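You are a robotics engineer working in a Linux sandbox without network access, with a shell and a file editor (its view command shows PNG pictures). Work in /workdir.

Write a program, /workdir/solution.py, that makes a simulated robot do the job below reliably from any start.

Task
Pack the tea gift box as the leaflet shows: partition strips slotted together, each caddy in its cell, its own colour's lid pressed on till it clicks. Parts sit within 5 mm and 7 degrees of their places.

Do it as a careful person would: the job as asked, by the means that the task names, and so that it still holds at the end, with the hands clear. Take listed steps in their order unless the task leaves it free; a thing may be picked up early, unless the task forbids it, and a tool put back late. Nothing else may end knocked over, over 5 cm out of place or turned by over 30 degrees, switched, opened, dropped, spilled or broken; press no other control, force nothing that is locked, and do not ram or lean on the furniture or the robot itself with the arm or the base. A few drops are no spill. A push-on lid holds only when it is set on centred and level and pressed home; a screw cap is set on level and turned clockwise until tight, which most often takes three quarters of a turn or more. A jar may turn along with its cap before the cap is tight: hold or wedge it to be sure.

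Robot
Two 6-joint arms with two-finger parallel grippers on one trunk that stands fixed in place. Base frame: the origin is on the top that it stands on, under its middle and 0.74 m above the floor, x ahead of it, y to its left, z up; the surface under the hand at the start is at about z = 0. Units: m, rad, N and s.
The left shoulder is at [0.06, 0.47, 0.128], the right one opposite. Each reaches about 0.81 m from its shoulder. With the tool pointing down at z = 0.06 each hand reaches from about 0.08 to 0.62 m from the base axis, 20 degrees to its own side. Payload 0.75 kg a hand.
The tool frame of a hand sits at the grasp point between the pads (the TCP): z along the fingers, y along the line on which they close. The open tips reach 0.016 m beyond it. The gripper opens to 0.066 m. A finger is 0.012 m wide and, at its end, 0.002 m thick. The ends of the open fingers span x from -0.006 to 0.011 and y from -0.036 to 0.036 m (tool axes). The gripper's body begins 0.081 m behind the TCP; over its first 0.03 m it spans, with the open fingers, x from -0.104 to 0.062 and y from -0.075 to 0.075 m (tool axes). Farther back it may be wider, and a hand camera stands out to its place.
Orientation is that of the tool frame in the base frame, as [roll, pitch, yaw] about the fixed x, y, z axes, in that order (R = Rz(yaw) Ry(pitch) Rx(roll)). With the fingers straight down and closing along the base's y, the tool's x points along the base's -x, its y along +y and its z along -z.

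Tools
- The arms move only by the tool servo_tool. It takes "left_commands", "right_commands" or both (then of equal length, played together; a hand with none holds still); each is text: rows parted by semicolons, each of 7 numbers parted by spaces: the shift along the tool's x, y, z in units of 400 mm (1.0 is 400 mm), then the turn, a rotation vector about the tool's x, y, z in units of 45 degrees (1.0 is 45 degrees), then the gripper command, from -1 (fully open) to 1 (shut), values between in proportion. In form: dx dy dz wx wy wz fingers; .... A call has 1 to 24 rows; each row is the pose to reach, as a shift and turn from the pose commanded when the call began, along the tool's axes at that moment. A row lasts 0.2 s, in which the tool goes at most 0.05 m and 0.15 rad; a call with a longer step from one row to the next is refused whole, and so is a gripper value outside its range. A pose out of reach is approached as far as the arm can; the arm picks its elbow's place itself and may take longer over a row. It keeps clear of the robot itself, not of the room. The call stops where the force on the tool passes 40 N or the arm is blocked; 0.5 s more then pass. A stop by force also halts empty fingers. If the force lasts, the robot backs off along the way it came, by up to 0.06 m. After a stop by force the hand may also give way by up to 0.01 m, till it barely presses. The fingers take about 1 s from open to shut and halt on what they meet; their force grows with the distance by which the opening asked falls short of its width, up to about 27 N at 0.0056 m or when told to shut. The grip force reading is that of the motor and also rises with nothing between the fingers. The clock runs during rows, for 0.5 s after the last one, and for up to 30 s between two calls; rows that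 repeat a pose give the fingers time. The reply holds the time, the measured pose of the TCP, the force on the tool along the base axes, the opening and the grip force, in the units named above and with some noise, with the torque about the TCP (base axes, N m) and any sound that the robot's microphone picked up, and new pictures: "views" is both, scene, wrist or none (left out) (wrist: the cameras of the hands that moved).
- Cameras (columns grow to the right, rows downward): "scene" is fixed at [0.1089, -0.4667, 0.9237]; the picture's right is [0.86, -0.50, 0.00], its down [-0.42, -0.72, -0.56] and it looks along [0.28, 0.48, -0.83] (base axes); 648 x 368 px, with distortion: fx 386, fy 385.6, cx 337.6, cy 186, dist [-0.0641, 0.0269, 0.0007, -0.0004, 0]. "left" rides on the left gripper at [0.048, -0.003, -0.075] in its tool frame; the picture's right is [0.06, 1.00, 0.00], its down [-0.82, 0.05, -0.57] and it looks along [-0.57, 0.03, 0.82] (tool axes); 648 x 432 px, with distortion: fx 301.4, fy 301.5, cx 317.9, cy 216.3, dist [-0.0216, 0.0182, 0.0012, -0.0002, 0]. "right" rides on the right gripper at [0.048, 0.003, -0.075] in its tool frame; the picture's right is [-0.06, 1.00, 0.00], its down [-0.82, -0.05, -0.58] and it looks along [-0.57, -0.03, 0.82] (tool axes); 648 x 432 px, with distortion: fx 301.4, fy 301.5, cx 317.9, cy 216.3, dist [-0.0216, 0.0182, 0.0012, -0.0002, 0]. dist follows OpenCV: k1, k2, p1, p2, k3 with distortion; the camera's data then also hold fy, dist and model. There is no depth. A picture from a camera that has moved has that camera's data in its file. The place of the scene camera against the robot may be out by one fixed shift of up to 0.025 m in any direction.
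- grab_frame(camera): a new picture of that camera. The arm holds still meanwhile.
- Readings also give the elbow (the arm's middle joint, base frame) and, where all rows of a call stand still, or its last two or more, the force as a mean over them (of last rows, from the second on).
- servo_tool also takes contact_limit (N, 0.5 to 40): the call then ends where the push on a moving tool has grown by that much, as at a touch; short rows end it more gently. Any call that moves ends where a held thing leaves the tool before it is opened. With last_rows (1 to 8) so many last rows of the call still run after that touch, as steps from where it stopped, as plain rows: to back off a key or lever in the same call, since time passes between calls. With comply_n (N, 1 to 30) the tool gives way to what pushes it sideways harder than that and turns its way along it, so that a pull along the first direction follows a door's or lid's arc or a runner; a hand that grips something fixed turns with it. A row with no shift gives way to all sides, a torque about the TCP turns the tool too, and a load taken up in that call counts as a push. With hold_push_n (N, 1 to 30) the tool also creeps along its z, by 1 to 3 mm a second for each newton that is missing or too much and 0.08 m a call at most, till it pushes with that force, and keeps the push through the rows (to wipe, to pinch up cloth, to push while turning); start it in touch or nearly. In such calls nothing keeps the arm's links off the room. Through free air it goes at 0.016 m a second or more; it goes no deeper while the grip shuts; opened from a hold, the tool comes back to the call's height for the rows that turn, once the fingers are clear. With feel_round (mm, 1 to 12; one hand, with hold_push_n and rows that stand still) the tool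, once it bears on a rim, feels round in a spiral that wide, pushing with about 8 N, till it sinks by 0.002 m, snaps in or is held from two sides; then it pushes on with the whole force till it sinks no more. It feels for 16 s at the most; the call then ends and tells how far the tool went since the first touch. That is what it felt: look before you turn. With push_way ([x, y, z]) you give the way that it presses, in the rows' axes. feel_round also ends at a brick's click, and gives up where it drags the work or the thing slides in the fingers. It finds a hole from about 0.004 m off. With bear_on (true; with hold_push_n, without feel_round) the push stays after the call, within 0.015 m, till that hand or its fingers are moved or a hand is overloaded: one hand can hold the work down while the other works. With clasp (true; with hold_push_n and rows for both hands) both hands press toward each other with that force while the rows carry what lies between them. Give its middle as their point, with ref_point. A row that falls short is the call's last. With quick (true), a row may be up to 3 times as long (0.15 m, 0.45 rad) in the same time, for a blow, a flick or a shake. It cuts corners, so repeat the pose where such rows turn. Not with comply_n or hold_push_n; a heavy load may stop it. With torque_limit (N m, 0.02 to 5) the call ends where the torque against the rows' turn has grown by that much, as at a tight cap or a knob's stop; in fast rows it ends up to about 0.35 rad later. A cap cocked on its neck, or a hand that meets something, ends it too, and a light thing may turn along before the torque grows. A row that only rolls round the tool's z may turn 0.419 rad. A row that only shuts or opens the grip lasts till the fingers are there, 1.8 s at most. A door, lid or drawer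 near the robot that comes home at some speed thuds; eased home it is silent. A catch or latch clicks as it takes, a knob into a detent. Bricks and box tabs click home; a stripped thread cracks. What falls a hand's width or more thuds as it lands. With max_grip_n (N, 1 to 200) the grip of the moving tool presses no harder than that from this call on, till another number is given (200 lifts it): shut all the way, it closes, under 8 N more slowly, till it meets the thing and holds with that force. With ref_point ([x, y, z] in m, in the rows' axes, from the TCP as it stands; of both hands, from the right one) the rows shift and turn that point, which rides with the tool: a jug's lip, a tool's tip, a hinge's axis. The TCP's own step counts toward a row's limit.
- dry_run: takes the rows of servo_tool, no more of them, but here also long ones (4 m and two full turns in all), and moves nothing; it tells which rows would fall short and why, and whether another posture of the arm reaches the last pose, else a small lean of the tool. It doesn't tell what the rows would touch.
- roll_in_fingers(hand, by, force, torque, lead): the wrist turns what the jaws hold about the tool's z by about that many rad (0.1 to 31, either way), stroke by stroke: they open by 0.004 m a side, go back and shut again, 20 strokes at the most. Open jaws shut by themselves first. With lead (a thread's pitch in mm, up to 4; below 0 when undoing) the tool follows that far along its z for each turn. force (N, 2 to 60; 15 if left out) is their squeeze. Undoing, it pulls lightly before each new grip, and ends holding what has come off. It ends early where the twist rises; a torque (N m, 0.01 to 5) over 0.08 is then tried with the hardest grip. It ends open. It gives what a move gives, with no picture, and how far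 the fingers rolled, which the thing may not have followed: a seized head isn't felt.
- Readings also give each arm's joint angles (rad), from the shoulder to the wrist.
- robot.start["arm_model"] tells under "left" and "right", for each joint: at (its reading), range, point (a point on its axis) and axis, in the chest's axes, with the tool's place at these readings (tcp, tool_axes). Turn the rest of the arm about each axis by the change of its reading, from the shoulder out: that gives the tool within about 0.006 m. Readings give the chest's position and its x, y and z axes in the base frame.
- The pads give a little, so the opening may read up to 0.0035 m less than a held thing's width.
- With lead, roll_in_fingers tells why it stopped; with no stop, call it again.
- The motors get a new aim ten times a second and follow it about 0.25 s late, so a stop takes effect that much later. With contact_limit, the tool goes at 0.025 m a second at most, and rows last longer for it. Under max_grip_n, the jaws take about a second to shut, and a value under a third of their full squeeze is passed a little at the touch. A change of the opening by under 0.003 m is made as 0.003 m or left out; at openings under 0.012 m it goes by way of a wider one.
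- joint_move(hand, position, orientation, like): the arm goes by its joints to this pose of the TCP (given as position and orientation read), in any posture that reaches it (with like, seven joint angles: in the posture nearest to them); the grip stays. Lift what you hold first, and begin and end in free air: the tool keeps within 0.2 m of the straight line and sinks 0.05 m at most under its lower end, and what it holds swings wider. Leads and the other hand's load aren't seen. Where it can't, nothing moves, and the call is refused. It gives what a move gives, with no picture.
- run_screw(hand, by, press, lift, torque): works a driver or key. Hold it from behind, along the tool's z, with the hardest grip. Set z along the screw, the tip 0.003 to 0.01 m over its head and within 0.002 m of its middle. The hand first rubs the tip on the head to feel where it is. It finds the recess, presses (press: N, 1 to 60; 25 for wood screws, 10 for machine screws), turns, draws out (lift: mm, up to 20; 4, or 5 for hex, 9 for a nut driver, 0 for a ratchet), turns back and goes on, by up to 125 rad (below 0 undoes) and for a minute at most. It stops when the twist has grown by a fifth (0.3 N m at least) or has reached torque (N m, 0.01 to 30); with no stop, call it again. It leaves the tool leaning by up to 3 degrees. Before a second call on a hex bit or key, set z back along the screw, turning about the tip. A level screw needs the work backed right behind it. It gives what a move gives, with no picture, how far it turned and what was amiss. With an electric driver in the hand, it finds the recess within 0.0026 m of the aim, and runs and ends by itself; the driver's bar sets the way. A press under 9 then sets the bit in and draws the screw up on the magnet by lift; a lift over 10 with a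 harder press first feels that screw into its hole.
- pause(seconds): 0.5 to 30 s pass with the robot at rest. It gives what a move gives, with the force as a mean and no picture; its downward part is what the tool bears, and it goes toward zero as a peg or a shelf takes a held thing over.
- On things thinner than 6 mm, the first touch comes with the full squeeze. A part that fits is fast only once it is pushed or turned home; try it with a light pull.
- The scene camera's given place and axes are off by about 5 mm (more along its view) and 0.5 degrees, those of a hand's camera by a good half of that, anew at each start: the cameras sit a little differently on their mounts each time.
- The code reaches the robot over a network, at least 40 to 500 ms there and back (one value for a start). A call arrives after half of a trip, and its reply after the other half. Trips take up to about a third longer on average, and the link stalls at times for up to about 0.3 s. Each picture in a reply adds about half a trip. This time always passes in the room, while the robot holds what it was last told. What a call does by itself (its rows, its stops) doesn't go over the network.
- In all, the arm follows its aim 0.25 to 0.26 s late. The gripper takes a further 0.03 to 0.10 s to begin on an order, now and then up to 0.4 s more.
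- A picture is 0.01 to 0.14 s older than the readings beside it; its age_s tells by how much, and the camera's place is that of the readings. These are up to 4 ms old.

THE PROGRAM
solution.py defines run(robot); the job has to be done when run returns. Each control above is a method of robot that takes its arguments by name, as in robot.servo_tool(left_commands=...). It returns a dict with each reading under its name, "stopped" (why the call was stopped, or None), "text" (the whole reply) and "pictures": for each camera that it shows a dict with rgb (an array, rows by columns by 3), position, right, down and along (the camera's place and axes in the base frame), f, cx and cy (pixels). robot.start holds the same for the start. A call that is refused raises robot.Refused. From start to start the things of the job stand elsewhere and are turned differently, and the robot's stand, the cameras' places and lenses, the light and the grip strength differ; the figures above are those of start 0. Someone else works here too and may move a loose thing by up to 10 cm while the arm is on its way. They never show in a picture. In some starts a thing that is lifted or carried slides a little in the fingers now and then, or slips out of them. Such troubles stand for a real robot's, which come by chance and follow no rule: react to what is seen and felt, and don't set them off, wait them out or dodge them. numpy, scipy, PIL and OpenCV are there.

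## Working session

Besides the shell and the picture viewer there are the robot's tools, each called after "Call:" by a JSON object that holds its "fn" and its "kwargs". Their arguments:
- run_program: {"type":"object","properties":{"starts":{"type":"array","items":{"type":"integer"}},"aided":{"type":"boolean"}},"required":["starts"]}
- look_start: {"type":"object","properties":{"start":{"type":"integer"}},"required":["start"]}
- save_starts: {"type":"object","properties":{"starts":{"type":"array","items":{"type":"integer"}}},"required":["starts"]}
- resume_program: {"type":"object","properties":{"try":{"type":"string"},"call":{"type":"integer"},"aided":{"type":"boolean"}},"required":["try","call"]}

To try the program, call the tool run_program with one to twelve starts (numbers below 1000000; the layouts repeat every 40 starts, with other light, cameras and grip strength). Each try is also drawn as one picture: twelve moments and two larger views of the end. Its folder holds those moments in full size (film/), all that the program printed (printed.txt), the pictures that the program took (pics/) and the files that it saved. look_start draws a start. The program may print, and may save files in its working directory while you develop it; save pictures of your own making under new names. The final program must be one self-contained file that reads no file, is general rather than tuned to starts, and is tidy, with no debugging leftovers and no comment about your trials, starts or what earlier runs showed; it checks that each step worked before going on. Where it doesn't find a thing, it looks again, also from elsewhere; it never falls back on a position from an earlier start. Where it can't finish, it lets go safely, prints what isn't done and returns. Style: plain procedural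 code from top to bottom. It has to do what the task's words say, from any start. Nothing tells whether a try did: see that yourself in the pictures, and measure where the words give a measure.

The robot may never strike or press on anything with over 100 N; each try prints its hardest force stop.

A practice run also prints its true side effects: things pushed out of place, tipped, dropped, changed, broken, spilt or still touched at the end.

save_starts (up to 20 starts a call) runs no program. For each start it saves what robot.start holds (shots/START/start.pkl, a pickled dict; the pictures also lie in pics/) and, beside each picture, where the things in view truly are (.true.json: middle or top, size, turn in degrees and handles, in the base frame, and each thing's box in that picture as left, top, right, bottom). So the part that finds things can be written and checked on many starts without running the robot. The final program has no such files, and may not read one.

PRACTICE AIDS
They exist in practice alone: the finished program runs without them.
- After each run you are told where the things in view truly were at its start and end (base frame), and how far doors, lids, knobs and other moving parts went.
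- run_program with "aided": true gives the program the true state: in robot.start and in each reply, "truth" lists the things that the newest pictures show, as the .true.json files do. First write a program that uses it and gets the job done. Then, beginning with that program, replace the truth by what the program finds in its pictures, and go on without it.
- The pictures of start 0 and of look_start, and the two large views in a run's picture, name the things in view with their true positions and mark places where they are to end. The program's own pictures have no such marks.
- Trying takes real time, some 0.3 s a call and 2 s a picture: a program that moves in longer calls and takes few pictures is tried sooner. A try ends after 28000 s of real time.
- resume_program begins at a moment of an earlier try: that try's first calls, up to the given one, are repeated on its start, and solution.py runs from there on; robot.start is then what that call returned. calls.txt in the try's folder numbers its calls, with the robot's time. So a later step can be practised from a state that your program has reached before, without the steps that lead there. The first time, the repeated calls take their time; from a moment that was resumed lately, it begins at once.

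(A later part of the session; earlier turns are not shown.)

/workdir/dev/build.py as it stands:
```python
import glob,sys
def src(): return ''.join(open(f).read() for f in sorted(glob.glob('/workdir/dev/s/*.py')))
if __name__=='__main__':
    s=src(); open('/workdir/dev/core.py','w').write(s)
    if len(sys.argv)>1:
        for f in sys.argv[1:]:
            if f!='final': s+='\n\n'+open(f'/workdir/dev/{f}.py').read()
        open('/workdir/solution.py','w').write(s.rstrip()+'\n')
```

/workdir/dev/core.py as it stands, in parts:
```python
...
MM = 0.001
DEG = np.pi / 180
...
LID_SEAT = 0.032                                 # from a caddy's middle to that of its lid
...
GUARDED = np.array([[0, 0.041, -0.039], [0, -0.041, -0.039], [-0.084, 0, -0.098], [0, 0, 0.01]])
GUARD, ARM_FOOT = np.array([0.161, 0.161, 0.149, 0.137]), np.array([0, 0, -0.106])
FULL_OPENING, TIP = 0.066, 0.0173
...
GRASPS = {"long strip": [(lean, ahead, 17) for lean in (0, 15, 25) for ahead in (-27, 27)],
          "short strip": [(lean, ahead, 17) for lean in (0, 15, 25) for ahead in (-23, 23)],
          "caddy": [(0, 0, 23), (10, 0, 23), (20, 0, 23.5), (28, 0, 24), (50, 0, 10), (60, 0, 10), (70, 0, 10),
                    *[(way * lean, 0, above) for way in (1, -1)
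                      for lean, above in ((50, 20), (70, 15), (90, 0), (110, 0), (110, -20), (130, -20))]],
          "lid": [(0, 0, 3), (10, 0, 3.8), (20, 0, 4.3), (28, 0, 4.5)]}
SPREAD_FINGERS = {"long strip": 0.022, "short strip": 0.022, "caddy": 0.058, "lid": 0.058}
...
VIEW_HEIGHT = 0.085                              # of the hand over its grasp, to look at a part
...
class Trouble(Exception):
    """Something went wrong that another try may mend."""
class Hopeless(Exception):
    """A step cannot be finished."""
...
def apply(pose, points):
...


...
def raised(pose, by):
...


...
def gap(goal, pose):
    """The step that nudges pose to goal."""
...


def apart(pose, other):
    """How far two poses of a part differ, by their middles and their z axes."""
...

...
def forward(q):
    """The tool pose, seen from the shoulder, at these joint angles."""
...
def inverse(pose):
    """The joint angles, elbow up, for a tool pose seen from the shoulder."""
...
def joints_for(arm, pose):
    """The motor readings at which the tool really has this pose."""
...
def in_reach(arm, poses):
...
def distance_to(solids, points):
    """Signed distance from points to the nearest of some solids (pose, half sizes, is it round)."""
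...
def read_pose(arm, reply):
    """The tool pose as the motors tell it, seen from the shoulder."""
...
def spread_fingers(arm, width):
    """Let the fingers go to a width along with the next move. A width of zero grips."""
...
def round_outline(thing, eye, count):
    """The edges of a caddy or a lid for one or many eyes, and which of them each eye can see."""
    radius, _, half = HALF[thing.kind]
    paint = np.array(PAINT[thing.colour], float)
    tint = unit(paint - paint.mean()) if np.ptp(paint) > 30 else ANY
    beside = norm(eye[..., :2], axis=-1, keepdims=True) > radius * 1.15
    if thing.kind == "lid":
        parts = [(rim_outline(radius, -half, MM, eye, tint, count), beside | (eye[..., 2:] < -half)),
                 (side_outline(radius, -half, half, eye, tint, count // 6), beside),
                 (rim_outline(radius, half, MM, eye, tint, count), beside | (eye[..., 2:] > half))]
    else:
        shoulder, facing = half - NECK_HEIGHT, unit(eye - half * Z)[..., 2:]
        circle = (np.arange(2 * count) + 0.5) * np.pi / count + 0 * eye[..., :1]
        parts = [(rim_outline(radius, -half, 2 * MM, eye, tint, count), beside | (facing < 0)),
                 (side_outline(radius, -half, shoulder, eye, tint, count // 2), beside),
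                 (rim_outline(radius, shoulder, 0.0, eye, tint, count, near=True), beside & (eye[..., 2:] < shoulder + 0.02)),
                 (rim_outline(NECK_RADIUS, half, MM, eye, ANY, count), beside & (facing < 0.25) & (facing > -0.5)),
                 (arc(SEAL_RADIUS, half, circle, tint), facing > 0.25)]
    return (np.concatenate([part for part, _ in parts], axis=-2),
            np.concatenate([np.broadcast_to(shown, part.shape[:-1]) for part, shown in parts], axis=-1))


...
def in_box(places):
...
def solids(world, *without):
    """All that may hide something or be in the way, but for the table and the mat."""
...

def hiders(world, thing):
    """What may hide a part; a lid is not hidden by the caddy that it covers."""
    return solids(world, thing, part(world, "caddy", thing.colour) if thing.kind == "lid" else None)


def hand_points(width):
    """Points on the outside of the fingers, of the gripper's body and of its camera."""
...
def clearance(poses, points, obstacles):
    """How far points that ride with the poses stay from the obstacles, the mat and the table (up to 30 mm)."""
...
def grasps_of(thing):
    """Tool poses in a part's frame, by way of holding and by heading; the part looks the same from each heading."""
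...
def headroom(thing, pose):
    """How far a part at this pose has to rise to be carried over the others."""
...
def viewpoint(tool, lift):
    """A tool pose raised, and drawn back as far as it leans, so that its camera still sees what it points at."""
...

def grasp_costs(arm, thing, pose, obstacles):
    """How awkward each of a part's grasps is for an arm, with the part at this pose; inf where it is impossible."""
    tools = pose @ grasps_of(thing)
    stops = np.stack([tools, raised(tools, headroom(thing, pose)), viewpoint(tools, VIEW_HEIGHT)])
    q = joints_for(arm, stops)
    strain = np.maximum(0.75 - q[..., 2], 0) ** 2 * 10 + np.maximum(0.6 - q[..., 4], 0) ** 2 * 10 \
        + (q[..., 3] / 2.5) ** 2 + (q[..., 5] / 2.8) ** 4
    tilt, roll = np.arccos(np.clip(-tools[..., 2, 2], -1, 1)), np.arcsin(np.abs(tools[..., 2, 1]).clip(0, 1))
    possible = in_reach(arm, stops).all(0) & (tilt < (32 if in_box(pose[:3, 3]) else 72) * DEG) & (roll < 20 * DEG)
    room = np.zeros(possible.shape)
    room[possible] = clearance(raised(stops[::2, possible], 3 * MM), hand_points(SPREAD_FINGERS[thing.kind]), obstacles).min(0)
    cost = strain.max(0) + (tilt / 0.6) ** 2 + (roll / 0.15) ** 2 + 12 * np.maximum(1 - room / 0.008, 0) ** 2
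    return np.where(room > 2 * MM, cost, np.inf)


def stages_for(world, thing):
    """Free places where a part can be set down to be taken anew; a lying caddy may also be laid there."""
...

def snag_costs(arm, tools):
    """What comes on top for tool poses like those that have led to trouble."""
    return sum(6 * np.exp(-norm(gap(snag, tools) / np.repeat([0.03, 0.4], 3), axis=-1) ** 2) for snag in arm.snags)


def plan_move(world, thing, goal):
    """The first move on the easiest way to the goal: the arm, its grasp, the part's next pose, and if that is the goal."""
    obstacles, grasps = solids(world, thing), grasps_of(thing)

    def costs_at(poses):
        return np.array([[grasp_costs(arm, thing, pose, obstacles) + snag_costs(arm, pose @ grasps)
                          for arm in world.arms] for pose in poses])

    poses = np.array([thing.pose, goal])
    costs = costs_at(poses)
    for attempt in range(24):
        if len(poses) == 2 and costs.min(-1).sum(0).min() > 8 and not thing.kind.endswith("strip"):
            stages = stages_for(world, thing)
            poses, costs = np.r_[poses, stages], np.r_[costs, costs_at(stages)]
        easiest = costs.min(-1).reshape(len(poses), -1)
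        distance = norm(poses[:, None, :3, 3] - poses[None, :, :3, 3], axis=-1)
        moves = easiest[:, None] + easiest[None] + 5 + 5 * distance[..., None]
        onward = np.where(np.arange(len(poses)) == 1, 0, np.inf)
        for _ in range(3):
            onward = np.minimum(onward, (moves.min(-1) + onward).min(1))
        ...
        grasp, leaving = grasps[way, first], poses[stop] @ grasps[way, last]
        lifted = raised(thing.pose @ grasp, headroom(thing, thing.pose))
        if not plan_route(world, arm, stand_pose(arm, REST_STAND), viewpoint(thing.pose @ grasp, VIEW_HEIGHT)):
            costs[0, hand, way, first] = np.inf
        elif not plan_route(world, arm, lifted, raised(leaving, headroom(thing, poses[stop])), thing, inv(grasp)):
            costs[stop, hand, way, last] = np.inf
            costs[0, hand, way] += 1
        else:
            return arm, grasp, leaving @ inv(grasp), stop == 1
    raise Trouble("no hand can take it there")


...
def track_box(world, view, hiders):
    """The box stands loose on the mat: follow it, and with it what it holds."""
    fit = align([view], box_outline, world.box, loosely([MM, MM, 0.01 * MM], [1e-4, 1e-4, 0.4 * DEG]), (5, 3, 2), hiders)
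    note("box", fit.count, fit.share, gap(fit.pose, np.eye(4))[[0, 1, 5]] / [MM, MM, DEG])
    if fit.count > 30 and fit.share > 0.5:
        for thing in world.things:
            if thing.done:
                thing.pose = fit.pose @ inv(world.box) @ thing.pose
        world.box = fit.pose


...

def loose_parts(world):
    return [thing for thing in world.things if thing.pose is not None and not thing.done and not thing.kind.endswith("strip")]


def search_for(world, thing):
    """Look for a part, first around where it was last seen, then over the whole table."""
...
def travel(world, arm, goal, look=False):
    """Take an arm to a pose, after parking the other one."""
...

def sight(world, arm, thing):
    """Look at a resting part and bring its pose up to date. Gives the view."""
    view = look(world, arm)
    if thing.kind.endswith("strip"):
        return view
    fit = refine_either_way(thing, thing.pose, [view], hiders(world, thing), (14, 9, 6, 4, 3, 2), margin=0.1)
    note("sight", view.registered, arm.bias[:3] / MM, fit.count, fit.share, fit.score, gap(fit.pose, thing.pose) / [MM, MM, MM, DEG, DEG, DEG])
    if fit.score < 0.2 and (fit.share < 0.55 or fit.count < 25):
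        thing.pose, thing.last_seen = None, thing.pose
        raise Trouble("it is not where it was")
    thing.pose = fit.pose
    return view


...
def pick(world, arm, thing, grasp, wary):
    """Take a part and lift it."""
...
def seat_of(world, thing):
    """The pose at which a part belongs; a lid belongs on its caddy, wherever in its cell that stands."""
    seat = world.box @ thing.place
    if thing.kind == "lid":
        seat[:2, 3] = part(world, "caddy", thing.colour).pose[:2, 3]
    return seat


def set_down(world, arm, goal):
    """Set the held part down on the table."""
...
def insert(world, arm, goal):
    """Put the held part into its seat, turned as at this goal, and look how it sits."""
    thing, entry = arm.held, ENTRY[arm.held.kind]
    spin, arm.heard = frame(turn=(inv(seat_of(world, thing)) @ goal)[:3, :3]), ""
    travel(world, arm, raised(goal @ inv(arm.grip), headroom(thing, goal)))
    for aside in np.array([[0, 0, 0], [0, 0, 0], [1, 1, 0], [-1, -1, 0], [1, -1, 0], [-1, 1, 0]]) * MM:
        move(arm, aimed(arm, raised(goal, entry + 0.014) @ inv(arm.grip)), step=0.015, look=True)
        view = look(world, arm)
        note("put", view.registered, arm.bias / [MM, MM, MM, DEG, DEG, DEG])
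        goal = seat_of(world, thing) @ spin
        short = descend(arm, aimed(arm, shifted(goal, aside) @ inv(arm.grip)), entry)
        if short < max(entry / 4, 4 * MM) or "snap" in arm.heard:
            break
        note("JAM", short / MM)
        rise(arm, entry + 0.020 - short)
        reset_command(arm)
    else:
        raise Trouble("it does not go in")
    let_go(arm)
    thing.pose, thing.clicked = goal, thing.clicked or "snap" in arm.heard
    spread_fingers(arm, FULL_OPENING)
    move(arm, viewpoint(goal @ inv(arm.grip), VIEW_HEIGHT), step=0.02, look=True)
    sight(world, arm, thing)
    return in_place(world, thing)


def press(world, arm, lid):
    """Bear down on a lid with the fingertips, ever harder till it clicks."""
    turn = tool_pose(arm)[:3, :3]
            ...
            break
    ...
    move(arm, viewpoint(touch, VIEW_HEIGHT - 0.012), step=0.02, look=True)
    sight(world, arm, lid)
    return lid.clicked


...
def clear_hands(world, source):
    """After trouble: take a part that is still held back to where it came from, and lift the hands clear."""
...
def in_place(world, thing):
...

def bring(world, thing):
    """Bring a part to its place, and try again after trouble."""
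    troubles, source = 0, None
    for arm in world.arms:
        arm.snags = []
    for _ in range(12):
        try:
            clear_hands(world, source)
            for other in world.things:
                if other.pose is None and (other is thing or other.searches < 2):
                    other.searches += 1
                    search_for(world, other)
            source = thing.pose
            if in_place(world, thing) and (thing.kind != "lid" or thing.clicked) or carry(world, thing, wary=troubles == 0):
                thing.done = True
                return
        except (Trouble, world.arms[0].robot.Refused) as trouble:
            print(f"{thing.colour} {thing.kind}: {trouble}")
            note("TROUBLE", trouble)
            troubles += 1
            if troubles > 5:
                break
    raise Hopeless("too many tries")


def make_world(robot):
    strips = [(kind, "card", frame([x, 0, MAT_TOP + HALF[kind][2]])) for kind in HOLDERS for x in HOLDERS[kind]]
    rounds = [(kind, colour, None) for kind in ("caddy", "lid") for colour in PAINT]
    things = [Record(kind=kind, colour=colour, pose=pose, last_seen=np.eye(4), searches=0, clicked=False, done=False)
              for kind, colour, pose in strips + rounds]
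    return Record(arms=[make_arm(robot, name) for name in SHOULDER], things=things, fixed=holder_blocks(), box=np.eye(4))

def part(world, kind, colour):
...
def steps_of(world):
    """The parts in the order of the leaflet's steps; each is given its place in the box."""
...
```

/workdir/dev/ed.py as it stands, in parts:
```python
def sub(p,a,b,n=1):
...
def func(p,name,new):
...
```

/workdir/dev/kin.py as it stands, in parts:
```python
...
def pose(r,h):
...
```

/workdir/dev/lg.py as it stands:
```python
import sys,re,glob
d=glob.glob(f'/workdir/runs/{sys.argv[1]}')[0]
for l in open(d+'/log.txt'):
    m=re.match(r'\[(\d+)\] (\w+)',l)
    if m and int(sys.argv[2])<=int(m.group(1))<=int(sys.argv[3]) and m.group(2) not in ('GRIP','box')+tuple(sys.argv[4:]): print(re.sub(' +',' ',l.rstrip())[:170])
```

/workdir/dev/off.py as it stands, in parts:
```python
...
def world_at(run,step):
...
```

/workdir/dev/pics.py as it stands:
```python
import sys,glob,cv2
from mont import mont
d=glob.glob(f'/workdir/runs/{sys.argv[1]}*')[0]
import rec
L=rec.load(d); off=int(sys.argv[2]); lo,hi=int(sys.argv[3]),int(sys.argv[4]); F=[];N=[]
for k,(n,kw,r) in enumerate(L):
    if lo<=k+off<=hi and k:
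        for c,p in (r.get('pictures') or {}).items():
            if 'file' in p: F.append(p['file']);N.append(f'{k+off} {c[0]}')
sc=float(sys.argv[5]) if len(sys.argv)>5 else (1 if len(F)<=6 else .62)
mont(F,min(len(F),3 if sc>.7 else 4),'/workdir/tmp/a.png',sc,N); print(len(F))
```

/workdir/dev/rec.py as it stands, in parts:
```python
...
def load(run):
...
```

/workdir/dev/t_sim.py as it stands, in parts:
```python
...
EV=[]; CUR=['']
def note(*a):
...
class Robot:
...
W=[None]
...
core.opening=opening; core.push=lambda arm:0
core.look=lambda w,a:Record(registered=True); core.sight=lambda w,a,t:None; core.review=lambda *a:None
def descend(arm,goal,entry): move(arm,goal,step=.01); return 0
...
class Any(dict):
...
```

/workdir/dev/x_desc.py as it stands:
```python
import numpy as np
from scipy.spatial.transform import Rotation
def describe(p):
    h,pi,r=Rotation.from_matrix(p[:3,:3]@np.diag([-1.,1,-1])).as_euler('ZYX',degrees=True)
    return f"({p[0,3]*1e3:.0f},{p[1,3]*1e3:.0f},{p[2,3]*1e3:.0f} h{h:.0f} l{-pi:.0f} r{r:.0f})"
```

```bash
cd /workdir/dev; python st.py 022; cat > fin.py <<'E'
"""judge the end state from the last truths in rec.pkl"""
import rec,sys,glob,numpy as np
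for d in sorted(glob.glob(f'/workdir/runs/{sys.argv[1]}_start*'),key=lambda d:int(d.split('start')[-1])):
    L=rec.load(d); last={}; cad=[]
    for n,kw,r in L:
        T=r.get('truth') or []
        for t in T:
            if 'lid' in t['name'] or 'box' in t['name'] or 'long' in t['name']: last[t['name']]=t
    box=[t for k,t in last.items() if 'box' in k]
    print(d.split('/')[-1],[ (k[:8],t['centre'],t['yaw']) for k,t in last.items() if 'box' in k],' '.join(f"{k[:3]}{t['centre'][2]*1e3:.0f}/{t['tilt']}" for k,t in last.items() if 'lid' in k))
E
python fin.py 022
```

```text
022_start6 | 10:lyel@316 STOP reach | 10:lyel@316 the fingers met something | 13:cblu@428 STOP left | 13:cblu@428 it slipped out of the finger | 15:cbla@561 something has been moved | DONE 750 t 1.17e+03 cpu 70.7 
022_start8 | 4:cred@121 it is not where it was | DONE 672 t 1.06e+03 cpu 41.3 
022_start9 | 14:cpur@463 STOP left | 14:cpur@463 it slipped out of the finger | DONE 688 t 1.39e+03 cpu 61.9 
022_start11 | DONE 701 t 1.21e+03 cpu 68.4 
022_start13 | 14:cpur@485 no hand can take it there | 14:cpur@485 CRASH Hopeless('too  | LAST 14:cpur
022_start14 | 4:cred@134 it is not where it was | 5:cora@171 STOP left | 5:cora@171 it slipped out of the finger | 6:cyel@196 no hand can take it there | 6:cyel@196 CRASH Hopeless('too  | LAST 6:cyel
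022_start19 | DONE 683 t 1.09e+03 cpu 50.6 
022_start34 | 12:cwhi@416 it is not where it was | 18:lpur@662 it does not sit right | 18:lpur@664 it is not where it was | 18:lpur@665 CRASH ValueError('ma | LAST 18:lpur
022_start6 [] red79/0 yel78/0 gre78/0 whi8/0 ora78/0 blu16/0
022_start8 [] red78/0 ora78/0 yel78/0 gre78/0 whi107/1
022_start9 [] red78/0 ora78/0 yel78/0 gre78/0 blu16/0
022_start11 [] red79/0 ora79/0 yel78/0 gre78/0 whi14/17
022_start13 [] red79/0 ora78/0 yel78/0 gre78/0 whi16/0
022_start14 [] red16/0 ora16/0 yel16/0 gre16/0
022_start19 [] red78/0 ora79/0 yel78/0 gre78/0 whi79/0
022_start34 [] red79/0 ora79/0 yel78/0 gre78/0
```

```bash
cd /workdir/dev; python lg.py 022_start34 640 670 hover; tail -12 /workdir/runs/022_start34/log.txt | cut -c1-160; python lg.py 022_start6 305 318; python pics.py 022_start34 0 648 666 0.8
python - <<'E'
import rec
L=rec.load('022_start6')
for k in (315,316): print({a:b for a,b in L[k][2].items() if 'reach' in a or a in('stopped','right_position','right_joint angles')})
E
```

```text
[640] down [-1. 0.4 0.3 0.2 0.1 -0.4] 6 [-0.7 -1.2 -1. ]
[643] sight True [0.1 0.1 0.2] 56 0.661 0.521 [ 0.9 -0.3 0.1 0. -0. -0. ]
[643] STEP 18 lid purple t 1.22e+03 cpu 73
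[643] plan lid purple right True (53,-167,28 h75 l0 r-0) (-26,-26,92 h135 l-0 r-0)
[644] sight True [ 0.5 -0.4 0.3] 87 0.632 0.539 [ 0.1 -0.1 -0.2 -0.1 -0.1 0.1]
[645] sight True [-0.1 -0.1 -0.6] 56 0.768 0.606 [ 0.1 0.4 0.1 0. -0. -0. ]
[646] sight True [-0.3 0.1 -0.3] 56 0.982 0.775 [-0.1 -0.5 0.4 0.1 -0. 0. ]
[651] down [ 0.7 -0.3 -0.3 -0.3 -0. 0.1] 4.6 [-0.2 -0.3 -0.4]
[652] width 0.045 28
[655] grip 43 0.674 0.667 [ 0.1 -0.1 -0.1 -0. -0.1 -0. ] [ 0.3 -0.1 -0.1 -0. -1.1 -0. ]
[655] put True [-0. -0.2 0.6 0.1 0.1 0.1]
[659] down [ 0.5 -0.8 -0.5 -0.1 -0. -0.1] 5 [ 0.6 -0.7 -0.9]
[662] sight True [ 0.4 -0.4 0.3] 56 0.696 0.549 [ 0.5 4.9 -0.1 0. 0. 0. ]
[662] TROUBLE it does not sit right
[662] plan lid purple right True (-21,-26,92 h-45 l-0 r0) (-21,-31,92 h-45 l0 r0)
[664] sight True [ 0.5 -0.1 0.3] 0 0 0 [ 0. 0. 0. 0. -0. 0.]
[664] TROUBLE it is not where it was
[665] CRASH ValueError('matmul: Input operand 1 does not have enough dimensions (has 0, gufunc core with signature (n?,k),(k,m?)->(n?,m?) requires 1)')
    search_for(world, other)
    ~~~~~~~~~~^^^^^^^^^^^^^^
  File "solution.py", line 1235, in search_for
    views.append(look(world, arm))
                 ~~~~^^^^^^^^^^^^
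  File "solution.py", line 1140, in look
    track_box(world, view, solids(world, arm.held))
    ~~~~~~~~~^^^^^^^^^^^^^^^^^^^^^^^^^^^^^^^^^^^^^^
  File "solution.py", line 1151, in track_box
    thing.pose = fit.pose @ inv(world.box) @ thing.pose
                 ~~~~~~~~~~~~~~~~~~~~~~~~~~^~~~~~~~~~~~
ValueError: matmul: Input operand 1 does not have enough dimensions (has 0, gufunc core with signature (n?,k),(k,m?)->(n?,m?) requires 1)
[306] sight True [0.2 0.3 0.1] 56 0.661 0.521 [-0.9 -1.5 0.3 0.1 0. 0. ]
[306] STEP 10 lid yellow t 484 cpu 24.9
[306] plan lid yellow right True (-191,-342,26 h31 l12 r-7) (31,-24,92 h45 l0 r-0)
[307] sight True [0.4 0.3 0. ] 92 0.739 0.636 [ 0.2 -1.4 0.1 0.2 0.1 -0.1]
[308] sight True [0.2 0.9 0. ] 56 0.821 0.648 [-0.5 0.4 1.5 2.4 -3.2 1.8]
[309] sight True [0.2 0.4 0.2] 56 0.857 0.676 [-0.5 -0.1 -0. -1.9 1.7 -1.5]
[313] hover 3 [ 0.3 0.1 -0.3 -0. 0. -0.2] [ 0.8 -0.1 0.9 0.1 -0. -0. ]
[316] STOP None ['right hand out of reach, approached as far as the arm can']
[316] down [-0.8 -0.1 -5. -0.1 0.3 0.7] 6.2 [ 0.5 -0.7 -2.6]
[316] TROUBLE the fingers met something
[318] plan lid yellow right True (-195,-344,29 h-179 l12 r-1) (28,-30,94 h60 l28 r-0)
4
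{'stopped': None, 'right_position': [0.2043, -0.3819, 0.0358], 'right_joint angles': [0.719, -0.623, 0.0, 2.84, -0.237, 0.665, 0.36]}
{'stopped': None, 'right_position': [0.2053, -0.3823, 0.0339], 'right_joint angles': [0.726, -0.616, 0.0, 2.847, -0.258, 0.648, 0.396], 'right hand out of reach, approached as far as the arm can': "row 2 (row 2: the arm would meet the robot's body; short by 0.005 m and 0.0 rad)"}
```

View /workdir/tmp/a.png

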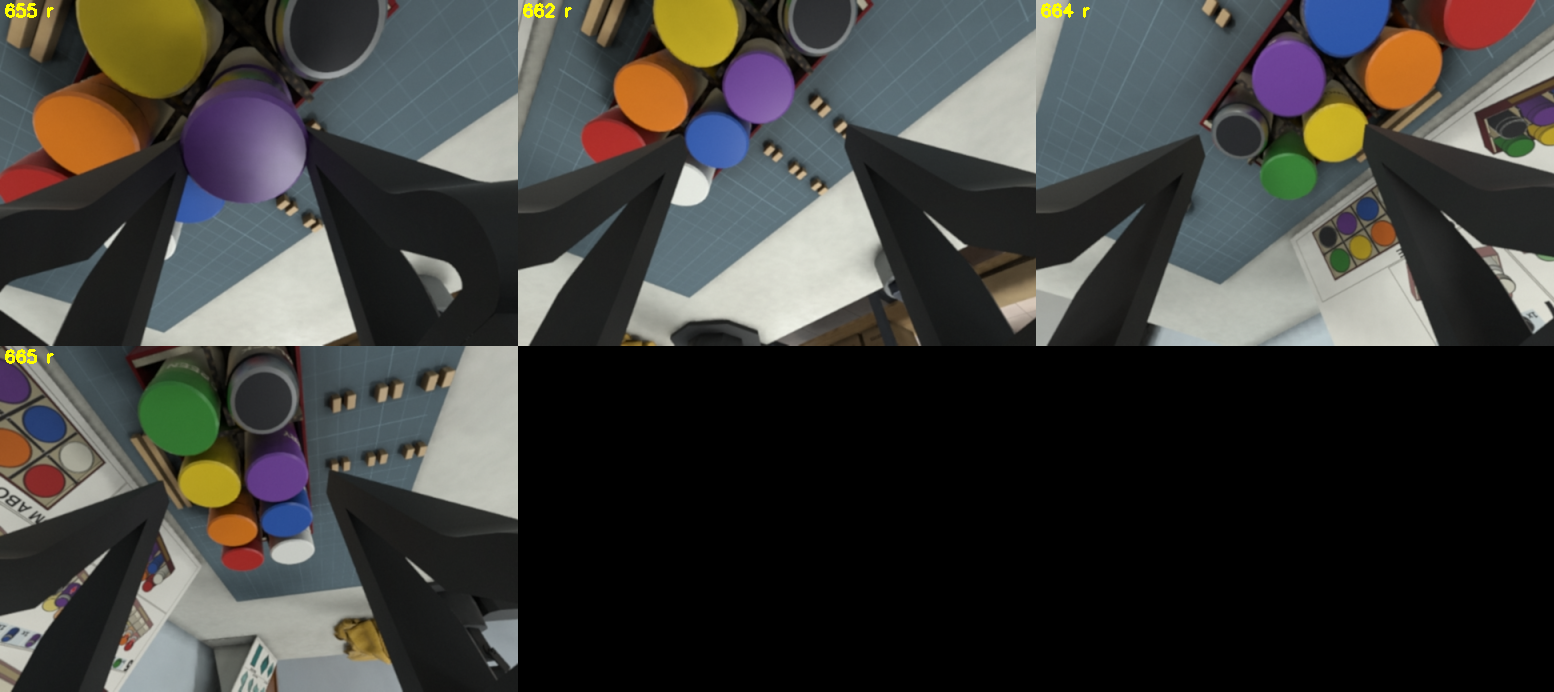

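```bash
cd /workdir/dev; cat t_tr.py; python - <<'E'
import rec,numpy as np
L=rec.load('022_start34'); last=None
for k,(n,kw,r) in enumerate(L):
    T=r.get('truth')
    if T and k>540:
        c=[t['centre'] for t in T if t['name']=='tea caddy' and abs(t['centre'][0]-.376)<.01 and abs(t['centre'][1]+.077)<.01]
        s=[t['yaw'] for t in T if 'short' in t['name']]; lg=[t['centre'][:2] for t in T if 'long' in t['name']]
        if c and (c,s,lg)!=last: print(k,c,s,lg); last=(c,s,lg)
for k in range(655,663): r=L[k][2]; print(k,L[k][0],r['right_position'],r['right_contact_force'],r['right_gripper_width'],r.get('heard'))
E
```

```text
import rec,sys,numpy as np
L=rec.load(sys.argv[1]); last=None
for k,(n,kw,r) in enumerate(L):
    T=r.get('truth')
    if not T or not r.get('pictures'): continue
    lo=[t for t in T if t['name'].startswith('long')]
    if not lo or abs(lo[0]['centre'][2]-.035)>.002: continue
    c=np.array(lo[0]['centre']); y0=(lo[0]['yaw']+180)%180-90; a=np.radians(y0); R=np.array([[np.cos(a),np.sin(a)],[-np.sin(a),np.cos(a)]])
    s=f"L({c[0]*1e3:.0f},{c[1]*1e3:.0f},{y0:.0f})"
    S=[];C=[]
    for t in T:
        d=R@(np.array(t['centre'])-c)[:2]*1e3
        if abs(d[0])>50 or abs(d[1])>110: continue
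        if t['name'].startswith('short') and t['centre'][2]<.037: S.append((round(d[1]/54.6),f"S{round(d[1]/54.6)}({d[0]:.0f},{d[1]-round(d[1]/54.6)*54.6:.0f},{(t['yaw']+90)%180-90-y0:.0f})"))
        if t['name']=='tea caddy' and t['centre'][2]<.05:
            i=int(np.round(1.5-d[1]/54.6)); C.append(((d[0]<0)*4+i,f"c{(d[0]<0)*4+i}({d[0]-np.sign(d[0])*27.3:.0f},{d[1]-(1.5-i)*54.6:.0f})"))
    s+=' '+' '.join(x for _,x in sorted(S))+' '+' '.join(x for _,x in sorted(C))
    if s!=last and len(S)>0: print(k,s)
    last=s
541 [[0.375, -0.077, 0.1]] [179.0, 0.0, 180.0] [[0.403, -0.051]]
542 [[0.375, -0.079, 0.099]] [179.0, 0.0, 180.0] [[0.403, -0.051]]
543 [[0.375, -0.079, 0.09]] [179.0, 0.0, 180.0] [[0.403, -0.051]]
544 [[0.376, -0.078, 0.075]] [179.0, 0.0, 180.0] [[0.403, -0.051]]
545 [[0.376, -0.079, 0.061]] [179.0, 0.0, 180.0] [[0.403, -0.051]]
546 [[0.376, -0.079, 0.047]] [179.0, 0.0, 180.0] [[0.403, -0.051]]
658 [[0.375, -0.079, 0.047]] [179.0, 0.0, 180.0] [[0.403, -0.051]]
659 [[0.375, -0.078, 0.047]] [179.0, 0.0, 180.0] [[0.403, -0.051]]
660 [[0.378, -0.074, 0.047]] [179.0, 0.0, 178.0] [[0.403, -0.051]]
655 servo_tool [0.3711, -0.0678, 0.1157] [0.1, 0.6, 4.1] 0.045 None
656 servo_tool [0.3709, -0.069, 0.109] [0.2, -0.1, 4.6] 0.045 None
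657 servo_tool [0.3706, -0.0684, 0.1077] [0.2, 0.7, 4.5] 0.045 None
658 servo_tool [0.3697, -0.0679, 0.0931] [0.7, 0.9, 4.4] 0.045 None
659 servo_tool [0.3699, -0.0677, 0.0884] [1.6, 1.2, 5.0] 0.045 None
660 servo_tool [0.3698, -0.0678, 0.087] [0.4, 0.8, 4.1] 0.0572 None
661 servo_tool [0.369, -0.0669, 0.1166] [1.6, 2.5, -5.9] 0.0572 None
662 servo_tool [0.3696, -0.0669, 0.1737] [7.1, 11.3, 0.1] 0.066 None
```

```bash
cd /workdir/dev; cat > t_jump.py <<'E'
import rec,sys,glob,re,numpy as np
for d in sorted(glob.glob(f'/workdir/runs/{sys.argv[1]}_start*')):
    L=rec.load(d); log=open(d+'/log.txt').read(); tag={}
    for m in re.finditer(r'\[(\d+)\] (STEP \d+ \w+|down|press|hover|put|width|sight)',log): tag.setdefault(int(m.group(1)),[]).append(m.group(2))
    last={}; out=[]; step=''; ph=''
    for k,(n,kw,r) in enumerate(L):
        T=r.get('truth') or []; lo=[t for t in T if t['name'].startswith('long')]
        if lo and abs(lo[0]['centre'][2]-.035)<.002:
            c=np.array(lo[0]['centre'])
            for t in T:
                dd=(np.array(t['centre'])-c)[:2]*1e3
                if t['name']=='tea caddy' and t['centre'][2]<.049 and abs(dd[0])<50 and abs(dd[1])<110:
                    i=int(np.round(1.5-dd[1]/54))+4*(dd[0]<0); p=np.array(t['centre'][:2])*1e3
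                    if i in last and np.linalg.norm(p-last[i])>2.4: out.append(f"{k}({step[5:]},{ph}{'>'+tag[k][0][:5] if k in tag else ''}) c{i} {(p-last[i]).round().astype(int)}{'S' if r.get('heard') else ''}")
                    last[i]=p
        for x in tag.get(k,[]):
            if x.startswith('STEP'): step=x
            else: ph=x
    print(d[-8:],out)
E
python t_jump.py 022; python t_jump.py 020; grep -c "press 8" /workdir/runs/022_*/log.txt
```

```text
_start11 []
_start13 []
_start14 []
_start19 []
_start34 ['660(18 lid,down) c6 [3 4]']
2_start6 []
2_start8 []
2_start9 []
0_start0 []
0_start2 []
0_start3 []
0_start4 []
0_start5 []
0_start7 ['274(9 lid,press) c1 [2 3]']
/workdir/runs/022_start11/log.txt:6
/workdir/runs/022_start13/log.txt:3
/workdir/runs/022_start14/log.txt:0
/workdir/runs/022_start19/log.txt:8
/workdir/runs/022_start34/log.txt:2
/workdir/runs/022_start6/log.txt:7
/workdir/runs/022_start8/log.txt:8
/workdir/runs/022_start9/log.txt:6
```

```bash
cd /workdir/dev; cat > t_q.py <<'E'
from off import *
L=rec.load('022_start6'); r=L[316][2]; w,n=world_at('022_start6',10); arm=w.arms[1]
p=read_pose(arm,r); print(inverse(p),(norm(apply(p,GUARDED)-ARM_FOOT,axis=-1)-GUARD)*1e3)
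from x_desc import describe; core.describe=describe
for run,st,col in (('022_start14',6,'yellow'),('022_start13',14,'purple')):
    w,n=world_at(run,st); t=part(w,'caddy',col); print(t.pose[:3,3]*1e3,t.pose[:3,2],w.fixed[-4][0][:3,3],[(o.colour,(o.pose[:3,3]*1e3).round()) for o in w.things if o.pose is not None and norm(o.pose[:3,3]-t.pose[:3,3])<.13])
    arm=w.arms[0]; tools=t.pose@grasps_of(t)
    for i in range(len(tools)):
        j=np.argmin(tools[i,:,2,2])
        if tools[i,j,2,2]<-.4 and run[-1]=='4':
            T_=tools[i,j]; st_=np.stack([T_,raised(T_,headroom(t,t.pose)),viewpoint(T_,VIEW_HEIGHT)]); q=joints_for(arm,st_)
            print(GRASPS['caddy'][i],describe(T_),in_reach(arm,st_)*1,q[0],clearance(raised(st_,.003),hand_points(.058),solids(w,t))*1e3)
E
python t_q.py
```

```text
[ 0.73 -0.62  2.85 -0.26  0.65  0.4 ] [ 11.06   8.19 107.5   35.69]
[176.06 253.27  22.5 ] [ 0.99 -0.12  0.01] [ 0.32 -0.    0.07] [('yellow', array([176., 253.,  22.]))]
(28, 0, 24) (210,249,24 h-7 l-62 r0) [0 0 0] [-0.35  1.39  0.2  -0.38  2.61 -0.42] [-56.56 -58.23 -58.23]
(50, 0, 10) (195,251,27 h-7 l-40 r0) [0 0 0] [-0.37  1.3   0.2  -0.21  2.34 -0.31] [-56.03 -53.7  -56.03]
(60, 0, 10) (194,251,29 h-7 l-30 r0) [0 0 0] [-0.38  1.31  0.09 -0.15  2.26 -0.3 ] [-54.72 -50.88 -50.88]
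(70, 0, 10) (192,251,30 h-7 l-20 r0) [0 0 0] [-0.39  1.46 -0.26 -0.11  2.3  -0.3 ] [-52.77 -50.15 -50.15]
(50, 0, 20) (204,250,28 h-7 l-40 r0) [0 0 0] [-0.36  1.3   0.2  -0.2   2.34 -0.31] [-57.27 -52.33 -57.27]
(70, 0, 15) (197,251,30 h-7 l-20 r0) [0 0 0] [-0.39  1.46 -0.27 -0.11  2.31 -0.3 ] [-53.39 -50.78 -50.78]
(90, 0, 0) (179,253,32 h-7 l0 r0) [1 1 1] [-0.43  0.69  1.2   0.01  1.28 -0.28] [-45.99 -15.43 -19.99]
(110, 0, 0) (176,253,32 h-7 l20 r0) [1 1 1] [-0.48  0.49  1.6   0.18  0.76 -0.44] [-15.18  26.04  30.  ]
(110, 0, -20) (156,256,32 h-7 l20 r0) [1 1 1] [-0.5   0.43  1.69  0.2   0.72 -0.47] [-1.34 30.   30.  ]
(130, 0, -20) (153,256,32 h-7 l40 r0) [1 1 1] [-0.56  0.35  1.98  1.05  0.33 -1.33] [-15.75  30.    30.  ]
(-50, 0, 20) (199,250,32 h173 l40 r-0) [0 0 0] [-0.37  1.29  0.2  -0.2   2.34  2.84] [-52.58 -47.63 -54.39]
(-70, 0, 15) (191,251,33 h173 l20 r-0) [1 0 0] [-0.4   1.15  0.36 -0.08  2.    2.87] [-47.64 -18.99 -48.59]
(-90, 0, 0) (173,254,32 h173 l-0 r-0) [1 1 1] [-0.44  0.66  1.25  0.02  1.25  2.85] [-20.56  19.23  15.19]
(-110, 0, 0) (170,254,30 h173 l-20 r-0) [1 1 1] [-0.49  0.47  1.64  0.21  0.73  2.67] [-8.82 26.04 19.46]
(-110, 0, -20) (150,257,30 h173 l-20 r-0) [1 1 1] [-0.51  0.42  1.73  0.22  0.7   2.64] [ 0.88 30.   30.  ]
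(-130, 0, -20) (148,257,27 h173 l-40 r-0) [1 1 1] [-0.57  0.35  2.    1.15  0.34  1.7 ] [-12.17  30.    29.34]
[-232.41  310.99   22.36] [-1.    0.02  0.01] [ 0.32 -0.02  0.07] [('purple', array([-232.,  311.,   22.])), ('black', array([-226.,  266.,   35.]))]
```

```bash
cd /workdir/dev; python - <<'E'
from ed import *
sub('10','''                    *[(way * lean, 0, above) for way in (1, -1)
                      for lean, above in ((50, 20), (70, 15), (90, 0), (110, 0), (110, -20), (130, -20))]],''','''                    *[(way * lean, 0, above) for way in (1, -1) for lean, above in
                      ((50, 20), (70, 18), (90, 18), (90, 0), (90, -24), (110, 0), (110, -24), (120, -24), (130, -24))]],''')
func('70','grasp_costs','''
def grasp_costs(arm, thing, pose, obstacles, needed):
    """How awkward each grasp of a part at this pose is for an arm; inf where it leaves less room than is needed."""
    tools = pose @ grasps_of(thing)
    tilt, roll = np.arccos(np.clip(-tools[..., 2, 2], -1, 1)), np.arcsin(np.abs(tools[..., 2, 1]).clip(0, 1))
    cost = (tilt / 0.6) ** 2 + (roll / 0.15) ** 2 + (norm((tools - pose)[..., :2, 3], axis=-1) / 0.03) ** 2
    for snag in arm.snags:
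        cost += 6 * np.exp(-norm(gap(snag, tools) / np.repeat([0.03, 0.4], 3), axis=-1) ** 2)
    possible = (tilt < (32 if in_box(pose[:3, 3]) else 72) * DEG) & (roll < 20 * DEG)
    stops = np.stack([tools, viewpoint(tools, VIEW_HEIGHT), raised(tools, headroom(thing, pose))])
    possible[possible] = in_reach(arm, stops[:, possible]).all(0)
    q = joints_for(arm, stops[:, possible])
    strain = 10 * np.maximum(0.75 - q[..., 2], 0) ** 2 + 10 * np.maximum(0.6 - q[..., 4], 0) ** 2 \\
        + (q[..., 3] / 2.5) ** 2 + (q[..., 5] / 2.8) ** 4
    room = clearance(raised(stops[:2, possible], 3 * MM), hand_points(SPREAD_FINGERS[thing.kind]), obstacles).min(0)
    cost[possible] += np.where(room > needed, strain.max(0) + 12 * np.maximum(1 - room / 0.008, 0) ** 2, np.inf)
    return np.where(possible, cost, np.inf)
''')
func('70','snag_costs','')
sub('70','''def plan_move(world, thing, goal):
    """The first move on the easiest way to the goal: the arm, its grasp, the part's next pose, and if that is the goal."""''','''def plan_move(world, thing, goal, needed=2 * MM):
    """The first move on a part's easiest way to the goal: the arm, its grasp and the part's next pose; or None."""''')
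sub('70','''        return np.array([[grasp_costs(arm, thing, pose, obstacles) + snag_costs(arm, pose @ grasps)
                          for arm in world.arms] for pose in poses])''','''        return np.array([[grasp_costs(arm, thing, pose, obstacles, needed) for arm in world.arms] for pose in poses])''')
sub('70','''    for attempt in range(24):
''','''    for _ in range(24 * np.isfinite(costs[0]).any()):
''')
sub('70','''            return arm, grasp, leaving @ inv(grasp), stop == 1
    raise Trouble("no hand can take it there")''','''            return Record(thing=thing, arm=arm, grasp=grasp, stop=leaving @ inv(grasp))
    return None


def plan_clearing(world, thing):
    """A move that takes the nearest loose neighbour out of a part's way; or None."""
    def distance(pose, other):
        return norm((pose - other)[:2, 3])

    for other in sorted(loose_parts(world), key=lambda other: distance(other.pose, thing.pose)):
        if other is not thing and distance(other.pose, thing.pose) < 0.1:
            stages = [stage for stage in stages_for(world, other) if stage[2, 2] > 0.5 and distance(stage, thing.pose) > 0.12]
            stages.sort(key=lambda stage: distance(stage, other.pose) - 2 * distance_to(solids(world, other), stage[:3, 3]))
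            for stage in stages[:3]:
                plan = plan_move(world, other, stage)
                if plan:
                    return plan
    return None''')
func('80','loose_parts','')
sub('70','def hiders(','''def loose_parts(world):
    return [thing for thing in world.things if thing.pose is not None and not thing.done and not thing.kind.endswith("strip")]


def hiders(''')
sub('80','''            if thing.done:
                thing.pose = fit''','''            if thing.pose is not None and in_box(thing.pose[:3, 3]):
                thing.pose = fit''')
sub('80','''    if fit.score < 0.2 and (fit.share < 0.55 or fit.count < 25):
        thing.pose, thing.last_seen = None, thing.pose
        raise Trouble("it is not where it was")
    thing.pose = fit.pose
    return view''','''    if fit.score > 0.2 or (fit.share > 0.55 and fit.count > 25):
        thing.pose = fit.pose
    elif not thing.done:
        thing.pose, thing.last_seen = None, thing.pose
        raise Trouble("it is not where it was")
    if covers(world, thing):
        part(world, "caddy", thing.colour).pose[:2, 3] = thing.pose[:2, 3]
    return view


def covers(world, thing):
    """Whether this is a lid that sits on its caddy."""
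    return thing.kind == "lid" and apart(thing.pose, raised(part(world, "caddy", thing.colour).pose, LID_SEAT)) < 0.009''')
sub('80','''    if thing.kind == "lid":
        seat[:2, 3]''','''    if thing.kind == "lid" and not thing.clicked:
        seat[:2, 3]''')
sub('80','''"""The pose at which a part belongs; a lid belongs on its caddy, wherever in its cell that stands."""''','''"""The pose at which a part belongs; a loose lid belongs on its caddy, wherever in its cell that stands."""''')
func('80','carry','''
def carry(world, plan, wary):
    """Make one move of a part: into its seat, or to a free place on the table."""
    thing, arm, grasp, stop = plan.thing, plan.arm, plan.grasp, plan.stop
    note("plan", thing.kind, thing.colour, arm.name, describe(thing.pose @ grasp), describe(stop @ grasp))
    arm.snags.append(thing.pose @ grasp)
    if in_box(stop[:3, 3]) and thing.kind == "lid" and not covers(world, thing):
        spread_fingers(arm, FULL_OPENING)
        travel(world, arm, viewpoint(stop @ grasp, VIEW_HEIGHT), look=True)
        sight(world, arm, part(world, "caddy", thing.colour))
    pick(world, arm, thing, grasp, wary)
    arm.snags[-1] = stop @ grasp
    if not in_box(stop[:3, 3]):
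        set_down(world, arm, stop)
    else:
        insert(world, arm, stop)
        if covers(world, thing) and not thing.clicked:
            press(world, arm, thing)
        if not finished(world, thing):
            raise Trouble("it does not sit right")
    arm.snags.pop()
''')
func('80','in_place','''
def finished(world, thing):
    """Whether a part sits in its place, and a lid has clicked."""
    return apart(seat_of(world, thing), thing.pose) < 0.0045 and (thing.clicked or thing.kind != "lid")
''')
sub('80','''    sight(world, arm, thing)
    return in_place(world, thing)
''','''    sight(world, arm, thing)
''')
sub('80','''    sight(world, arm, lid)
    return lid.clicked
''','''    sight(world, arm, lid)
''')
func('80','bring','''
def bring(world, thing):
    """Bring a part to its place, and try again after trouble."""
    troubles, source = 0, None
    for arm in world.arms:
        arm.snags = []
    for _ in range(14):
        try:
            clear_hands(world, source)
            for other in world.things:
                if other.pose is None and (other is thing or other.searches < 2):
                    other.searches += 1
                    search_for(world, other)
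            if finished(world, thing):
                thing.done = True
                return
            seat = seat_of(world, thing)
            plan = plan_move(world, thing, seat) or plan_clearing(world, thing) or plan_move(world, thing, seat, -3 * MM)
            if plan is None:
                thing.pose, thing.last_seen = None, thing.pose
                raise Trouble("no hand can take it there")
            source = plan.thing.pose
            carry(world, plan, wary=troubles == 0)
        except (Trouble, world.arms[0].robot.Refused) as trouble:
            print(f"{thing.colour} {thing.kind}: {trouble}")
            note("TROUBLE", trouble)
            troubles += 1
            if troubles > 5:
                break
    raise Hopeless("too many tries")
''')
sub('t_sim.py',"core.look=lambda","core.search_for=lambda w,t:setattr(t,'pose',t.last_seen); core.look=lambda")
E
python build.py; cat > t_q.py <<'E'
from t_sim import *
from off import world_at
core.note=note
for run,st in (('022_start14',6),('022_start13',14)):
    w,n=world_at(run,st); W[0]=w
    for a in w.arms: a.robot=Robot(); a.reply=Any(a.reply)
    def nt(*a):
        if a[0] in('plan','TROUBLE'): print('  ',*a)
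    core.note=nt
    for k,t in enumerate(steps_of(w)):
        if k>=st and t.kind=='caddy' :
            t0=time.time(); T[0]=t; CUR[0]=str(k); bring(w,t); print(run,k,round(time.time()-t0),list(dict.fromkeys(EV))); EV.clear()
        elif k>=st: t.pose=seat_of(w,t); t.done=True
E
python t_q.py
```

```text
   plan caddy yellow left (152,256,32 h-7 l20 r0) (-83,267,41 h-135 l20 r0)
   plan caddy yellow left (-113,237,36 h-135 l-40 r0) (-105,149,62 h15 l50 r0)
   plan caddy yellow left (-100,150,76 h-60 l20 r0) (27,-28,81 h-60 l20 r0)
022_start14 6 10 ['6 near 1 (152,256,32 h-7 l20 r0) descend', '6 near 1 (152,256,32 h-7 l20 r0) pick']
   plan caddy green left (51,171,76 h-30 l28 r0) (26,-80,81 h-60 l28 r0)
022_start14 7 0 []
   plan caddy white left (58,318,75 h-15 l0 r-0) (-23,79,80 h-30 l0 r0)
022_start14 12 0 []
   plan caddy blue left (-21,179,76 h-45 l20 r0) (-27,27,81 h45 l20 r-0)
022_start14 13 0 []
   TROUBLE no hand can take it there
   TROUBLE no hand can take it there
   TROUBLE no hand can take it there
   TROUBLE no hand can take it there
   TROUBLE no hand can take it there
   TROUBLE no hand can take it thereTraceback (most recent call last):
  File "/workdir/dev/t_q.py", line 12, in <module>
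    t0=time.time(); T[0]=t; CUR[0]=str(k); bring(w,t); print(run,k,round(time.time()-t0),list(dict.fromkeys(EV))); EV.clear()
                                           ~~~~~^^^^^
  File "/workdir/dev/core.py", line 1501, in bring
    raise Hopeless("too many tries")
core.Hopeless: too many tries
```

```bash
cd /workdir/dev; cat > t_q2.py <<'E'
from off import *
from x_desc import describe
w,n=world_at('022_start14',6); t=part(w,'caddy','purple'); print(t.pose[:3,3]*1e3,t.pose[:3,2],w.arms[0].errors[13:16]*1e3)
arm=w.arms[0]; tools=t.pose@grasps_of(t)
for i in range(len(tools)):
    j=np.argmin(tools[i,:,2,2])
    if tools[i,j,2,2]<-.6:
        T_=tools[i,j]; st_=np.stack([T_,raised(T_,headroom(t,t.pose)),viewpoint(T_,VIEW_HEIGHT)]); q=joints_for(arm,st_)
        print(GRASPS['caddy'][i],describe(T_),in_reach(arm,st_)*1,q[0],((norm(apply(forward(q[0]),GUARDED)-ARM_FOOT,axis=-1)-GUARD)*1e3).round(),(clearance(raised(st_,.003),hand_points(.058),solids(w,t))*1e3).round())
E
python t_q2.py; sed -n 1,60p x_dry.py
```

```text
[-158.44  430.98   22.3 ] [-0.05  1.    0.  ] [-294.84  471.39  127.49]
(50, 0, 10) (-159,450,27 h93 l-40 r0) [0 1 0] [ 0.69 -0.17  2.75 -0.61  1.13 -0.47] [-64.  15.  17.  -2.] [ 3. 30. 30.]
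(60, 0, 10) (-159,449,29 h93 l-30 r0) [0 1 0] [ 0.53 -0.33  2.78 -0.54  1.05 -0.7 ] [-62.  15.  19.  -3.] [ 5. 30. 30.]
(70, 0, 10) (-159,447,30 h93 l-20 r0) [0 1 0] [ 0.32 -0.45  2.79 -0.41  0.97 -1.  ] [-60.  16.  22.  -4.] [ 5. 30. 30.]
(50, 0, 20) (-160,460,27 h93 l-40 r0) [0 1 0] [ 0.73 -0.15  2.73 -0.58  1.15 -0.45] [-64.  15.  23.  -4.] [ 2. 30. 30.]
(70, 0, 18) (-160,455,30 h93 l-20 r0) [0 1 0] [ 0.38 -0.44  2.78 -0.4   0.99 -0.96] [-61.  16.  26.  -5.] [ 3. 30. 30.]
(90, 0, 18) (-159,452,32 h93 l0 r0) [0 1 1] [-0.14 -0.52  2.77  0.01  0.92 -1.73] [-57.  18.  33.  -6.] [ 4. 30. 30.]
(90, 0, 0) (-159,434,32 h93 l0 r0) [0 1 1] [-0.27 -0.5   2.76  0.01  0.91 -1.86] [-52.  21.  28.  -2.] [ 8. 30. 30.]
(90, 0, -24) (-157,410,32 h93 l0 r0) [0 1 1] [-0.42 -0.46  2.73  0.01  0.89 -2.01] [-41.  29.  24.   8.] [17. 30. 30.]
(110, 0, 0) (-158,431,32 h93 l20 r0) [0 1 1] [-0.66 -0.31  2.67  0.32  1.06 -2.45] [-44.  27.  40.   0.] [ 9. 30. 30.]
(110, 0, -24) (-157,407,32 h93 l20 r0) [0 1 1] [-0.76 -0.25  2.62  0.29  1.07 -2.52] [-31.  36.  42.   9.] [16. 30. 30.]
(120, 0, -24) (-157,405,32 h93 l30 r0) [0 1 1] [-0.86 -0.12  2.56  0.35  1.18 -2.67] [-27.  39.  51.  10.] [16. 30. 30.]
(130, 0, -24) (-157,404,32 h93 l40 r0) [0 1 1] [-0.94  0.02  2.49  0.39  1.28 -2.77] [-22.  42.  59.  11.] [16. 30. 30.]
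(-50, 0, 20) (-160,454,32 h-87 l40 r-0) [0 1 1] [ 0.7  -0.19  2.74 -0.58  1.16  2.65] [ 15. -62.  44.  -3.] [ 2. 30. 30.]
(-70, 0, 18) (-159,449,32 h-87 l20 r-0) [0 1 0] [ 0.32 -0.46  2.78 -0.39  0.99  2.12] [ 17. -59.  50.  -4.] [ 3. 30. 30.]
(-90, 0, 18) (-159,445,32 h-87 l-0 r-0) [0 1 1] [-0.2  -0.51  2.76  0.01  0.92  1.34] [ 19. -55.  54.  -5.] [ 4. 30. 30.]
(-90, 0, 0) (-158,427,32 h-87 l-0 r-0) [0 1 1] [-0.32 -0.48  2.75  0.01  0.91  1.22] [ 23. -49.  64.   0.] [ 8. 30. 30.]
(-90, 0, -24) (-157,403,32 h-87 l-0 r-0) [0 1 1] [-0.47 -0.44  2.72  0.01  0.9   1.08] [ 31. -37.  80.  10.] [17. 30. 30.]
(-110, 0, 0) (-158,425,30 h-87 l-20 r-0) [0 1 1] [-0.69 -0.28  2.66  0.31  1.06  0.67] [ 29. -42.  70.   2.] [ 9. 30. 30.]
(-110, 0, -24) (-157,401,30 h-87 l-20 r-0) [0 1 1] [-0.78 -0.22  2.6   0.28  1.07  0.59] [ 38. -28.  89.  12.] [16. 30. 30.]
(-120, 0, -24) (-157,399,29 h-87 l-30 r-0) [0 1 1] [-0.88 -0.08  2.54  0.35  1.17  0.46] [ 41. -23.  92.  12.] [ 3. 30. 30.]
(-130, 0, -24) (-157,398,27 h-87 l-40 r-0) [0 1 1] [-0.95  0.06  2.48  0.38  1.28  0.36] [ 44. -20.  94.  13.] [-14.  30.  30.]

import sys, pickle
def note(*a): pass
def run(robot):
    rng=np.random.default_rng(int(robot.start['left_position'][0]*1e4)); out=[]
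    for name in ('left','right'):
        arm=make_arm(robot,name); reset_command(arm)
        arm.errors[13:16]=SHOULDER[name]
        n=0
        while n<450:
            r=rng.uniform(.08,.27); b=-arm.side*rng.uniform(-10,115)*DEG; z=rng.choice([rng.uniform(.015,.08),rng.uniform(.015,.2)])
            pose=pointing(np.array([r*np.cos(b),r*np.sin(b),z-.128]),b+rng.uniform(-170,170)*DEG,rng.choice([0,rng.uniform(-35,35)])*DEG,rng.choice([0,rng.uniform(-18,18)])*DEG)
            q=inverse(pose)
            if not np.all((q>JOINT_LOW)&(q<JOINT_HIGH)) or np.abs(forward(q)-pose).max()>1e-4: continue
            q0=inverse(arm.command); qs=q0+np.array([.5,1])[:,None]*(q-q0); P=forward(qs)
            P=np.array([P[0],raised(P[1],.1),P[1]])
            steps=(gap(P,arm.command).reshape(-1,2,3)@arm.command[:3,:3])/[[0.4],[45*DEG]]
            rows=";".join(" ".join(f"{v:.6f}" for v in [*s.ravel(),-0.76]) for s in steps)
            try: t=robot.dry_run(**{name+'_commands':rows})['text']
            except robot.Refused as e: t='REF '+str(e)
            out.append((name,pose,q,t)); n+=1
    pickle.dump(out,open('out.pkl','wb'))
```

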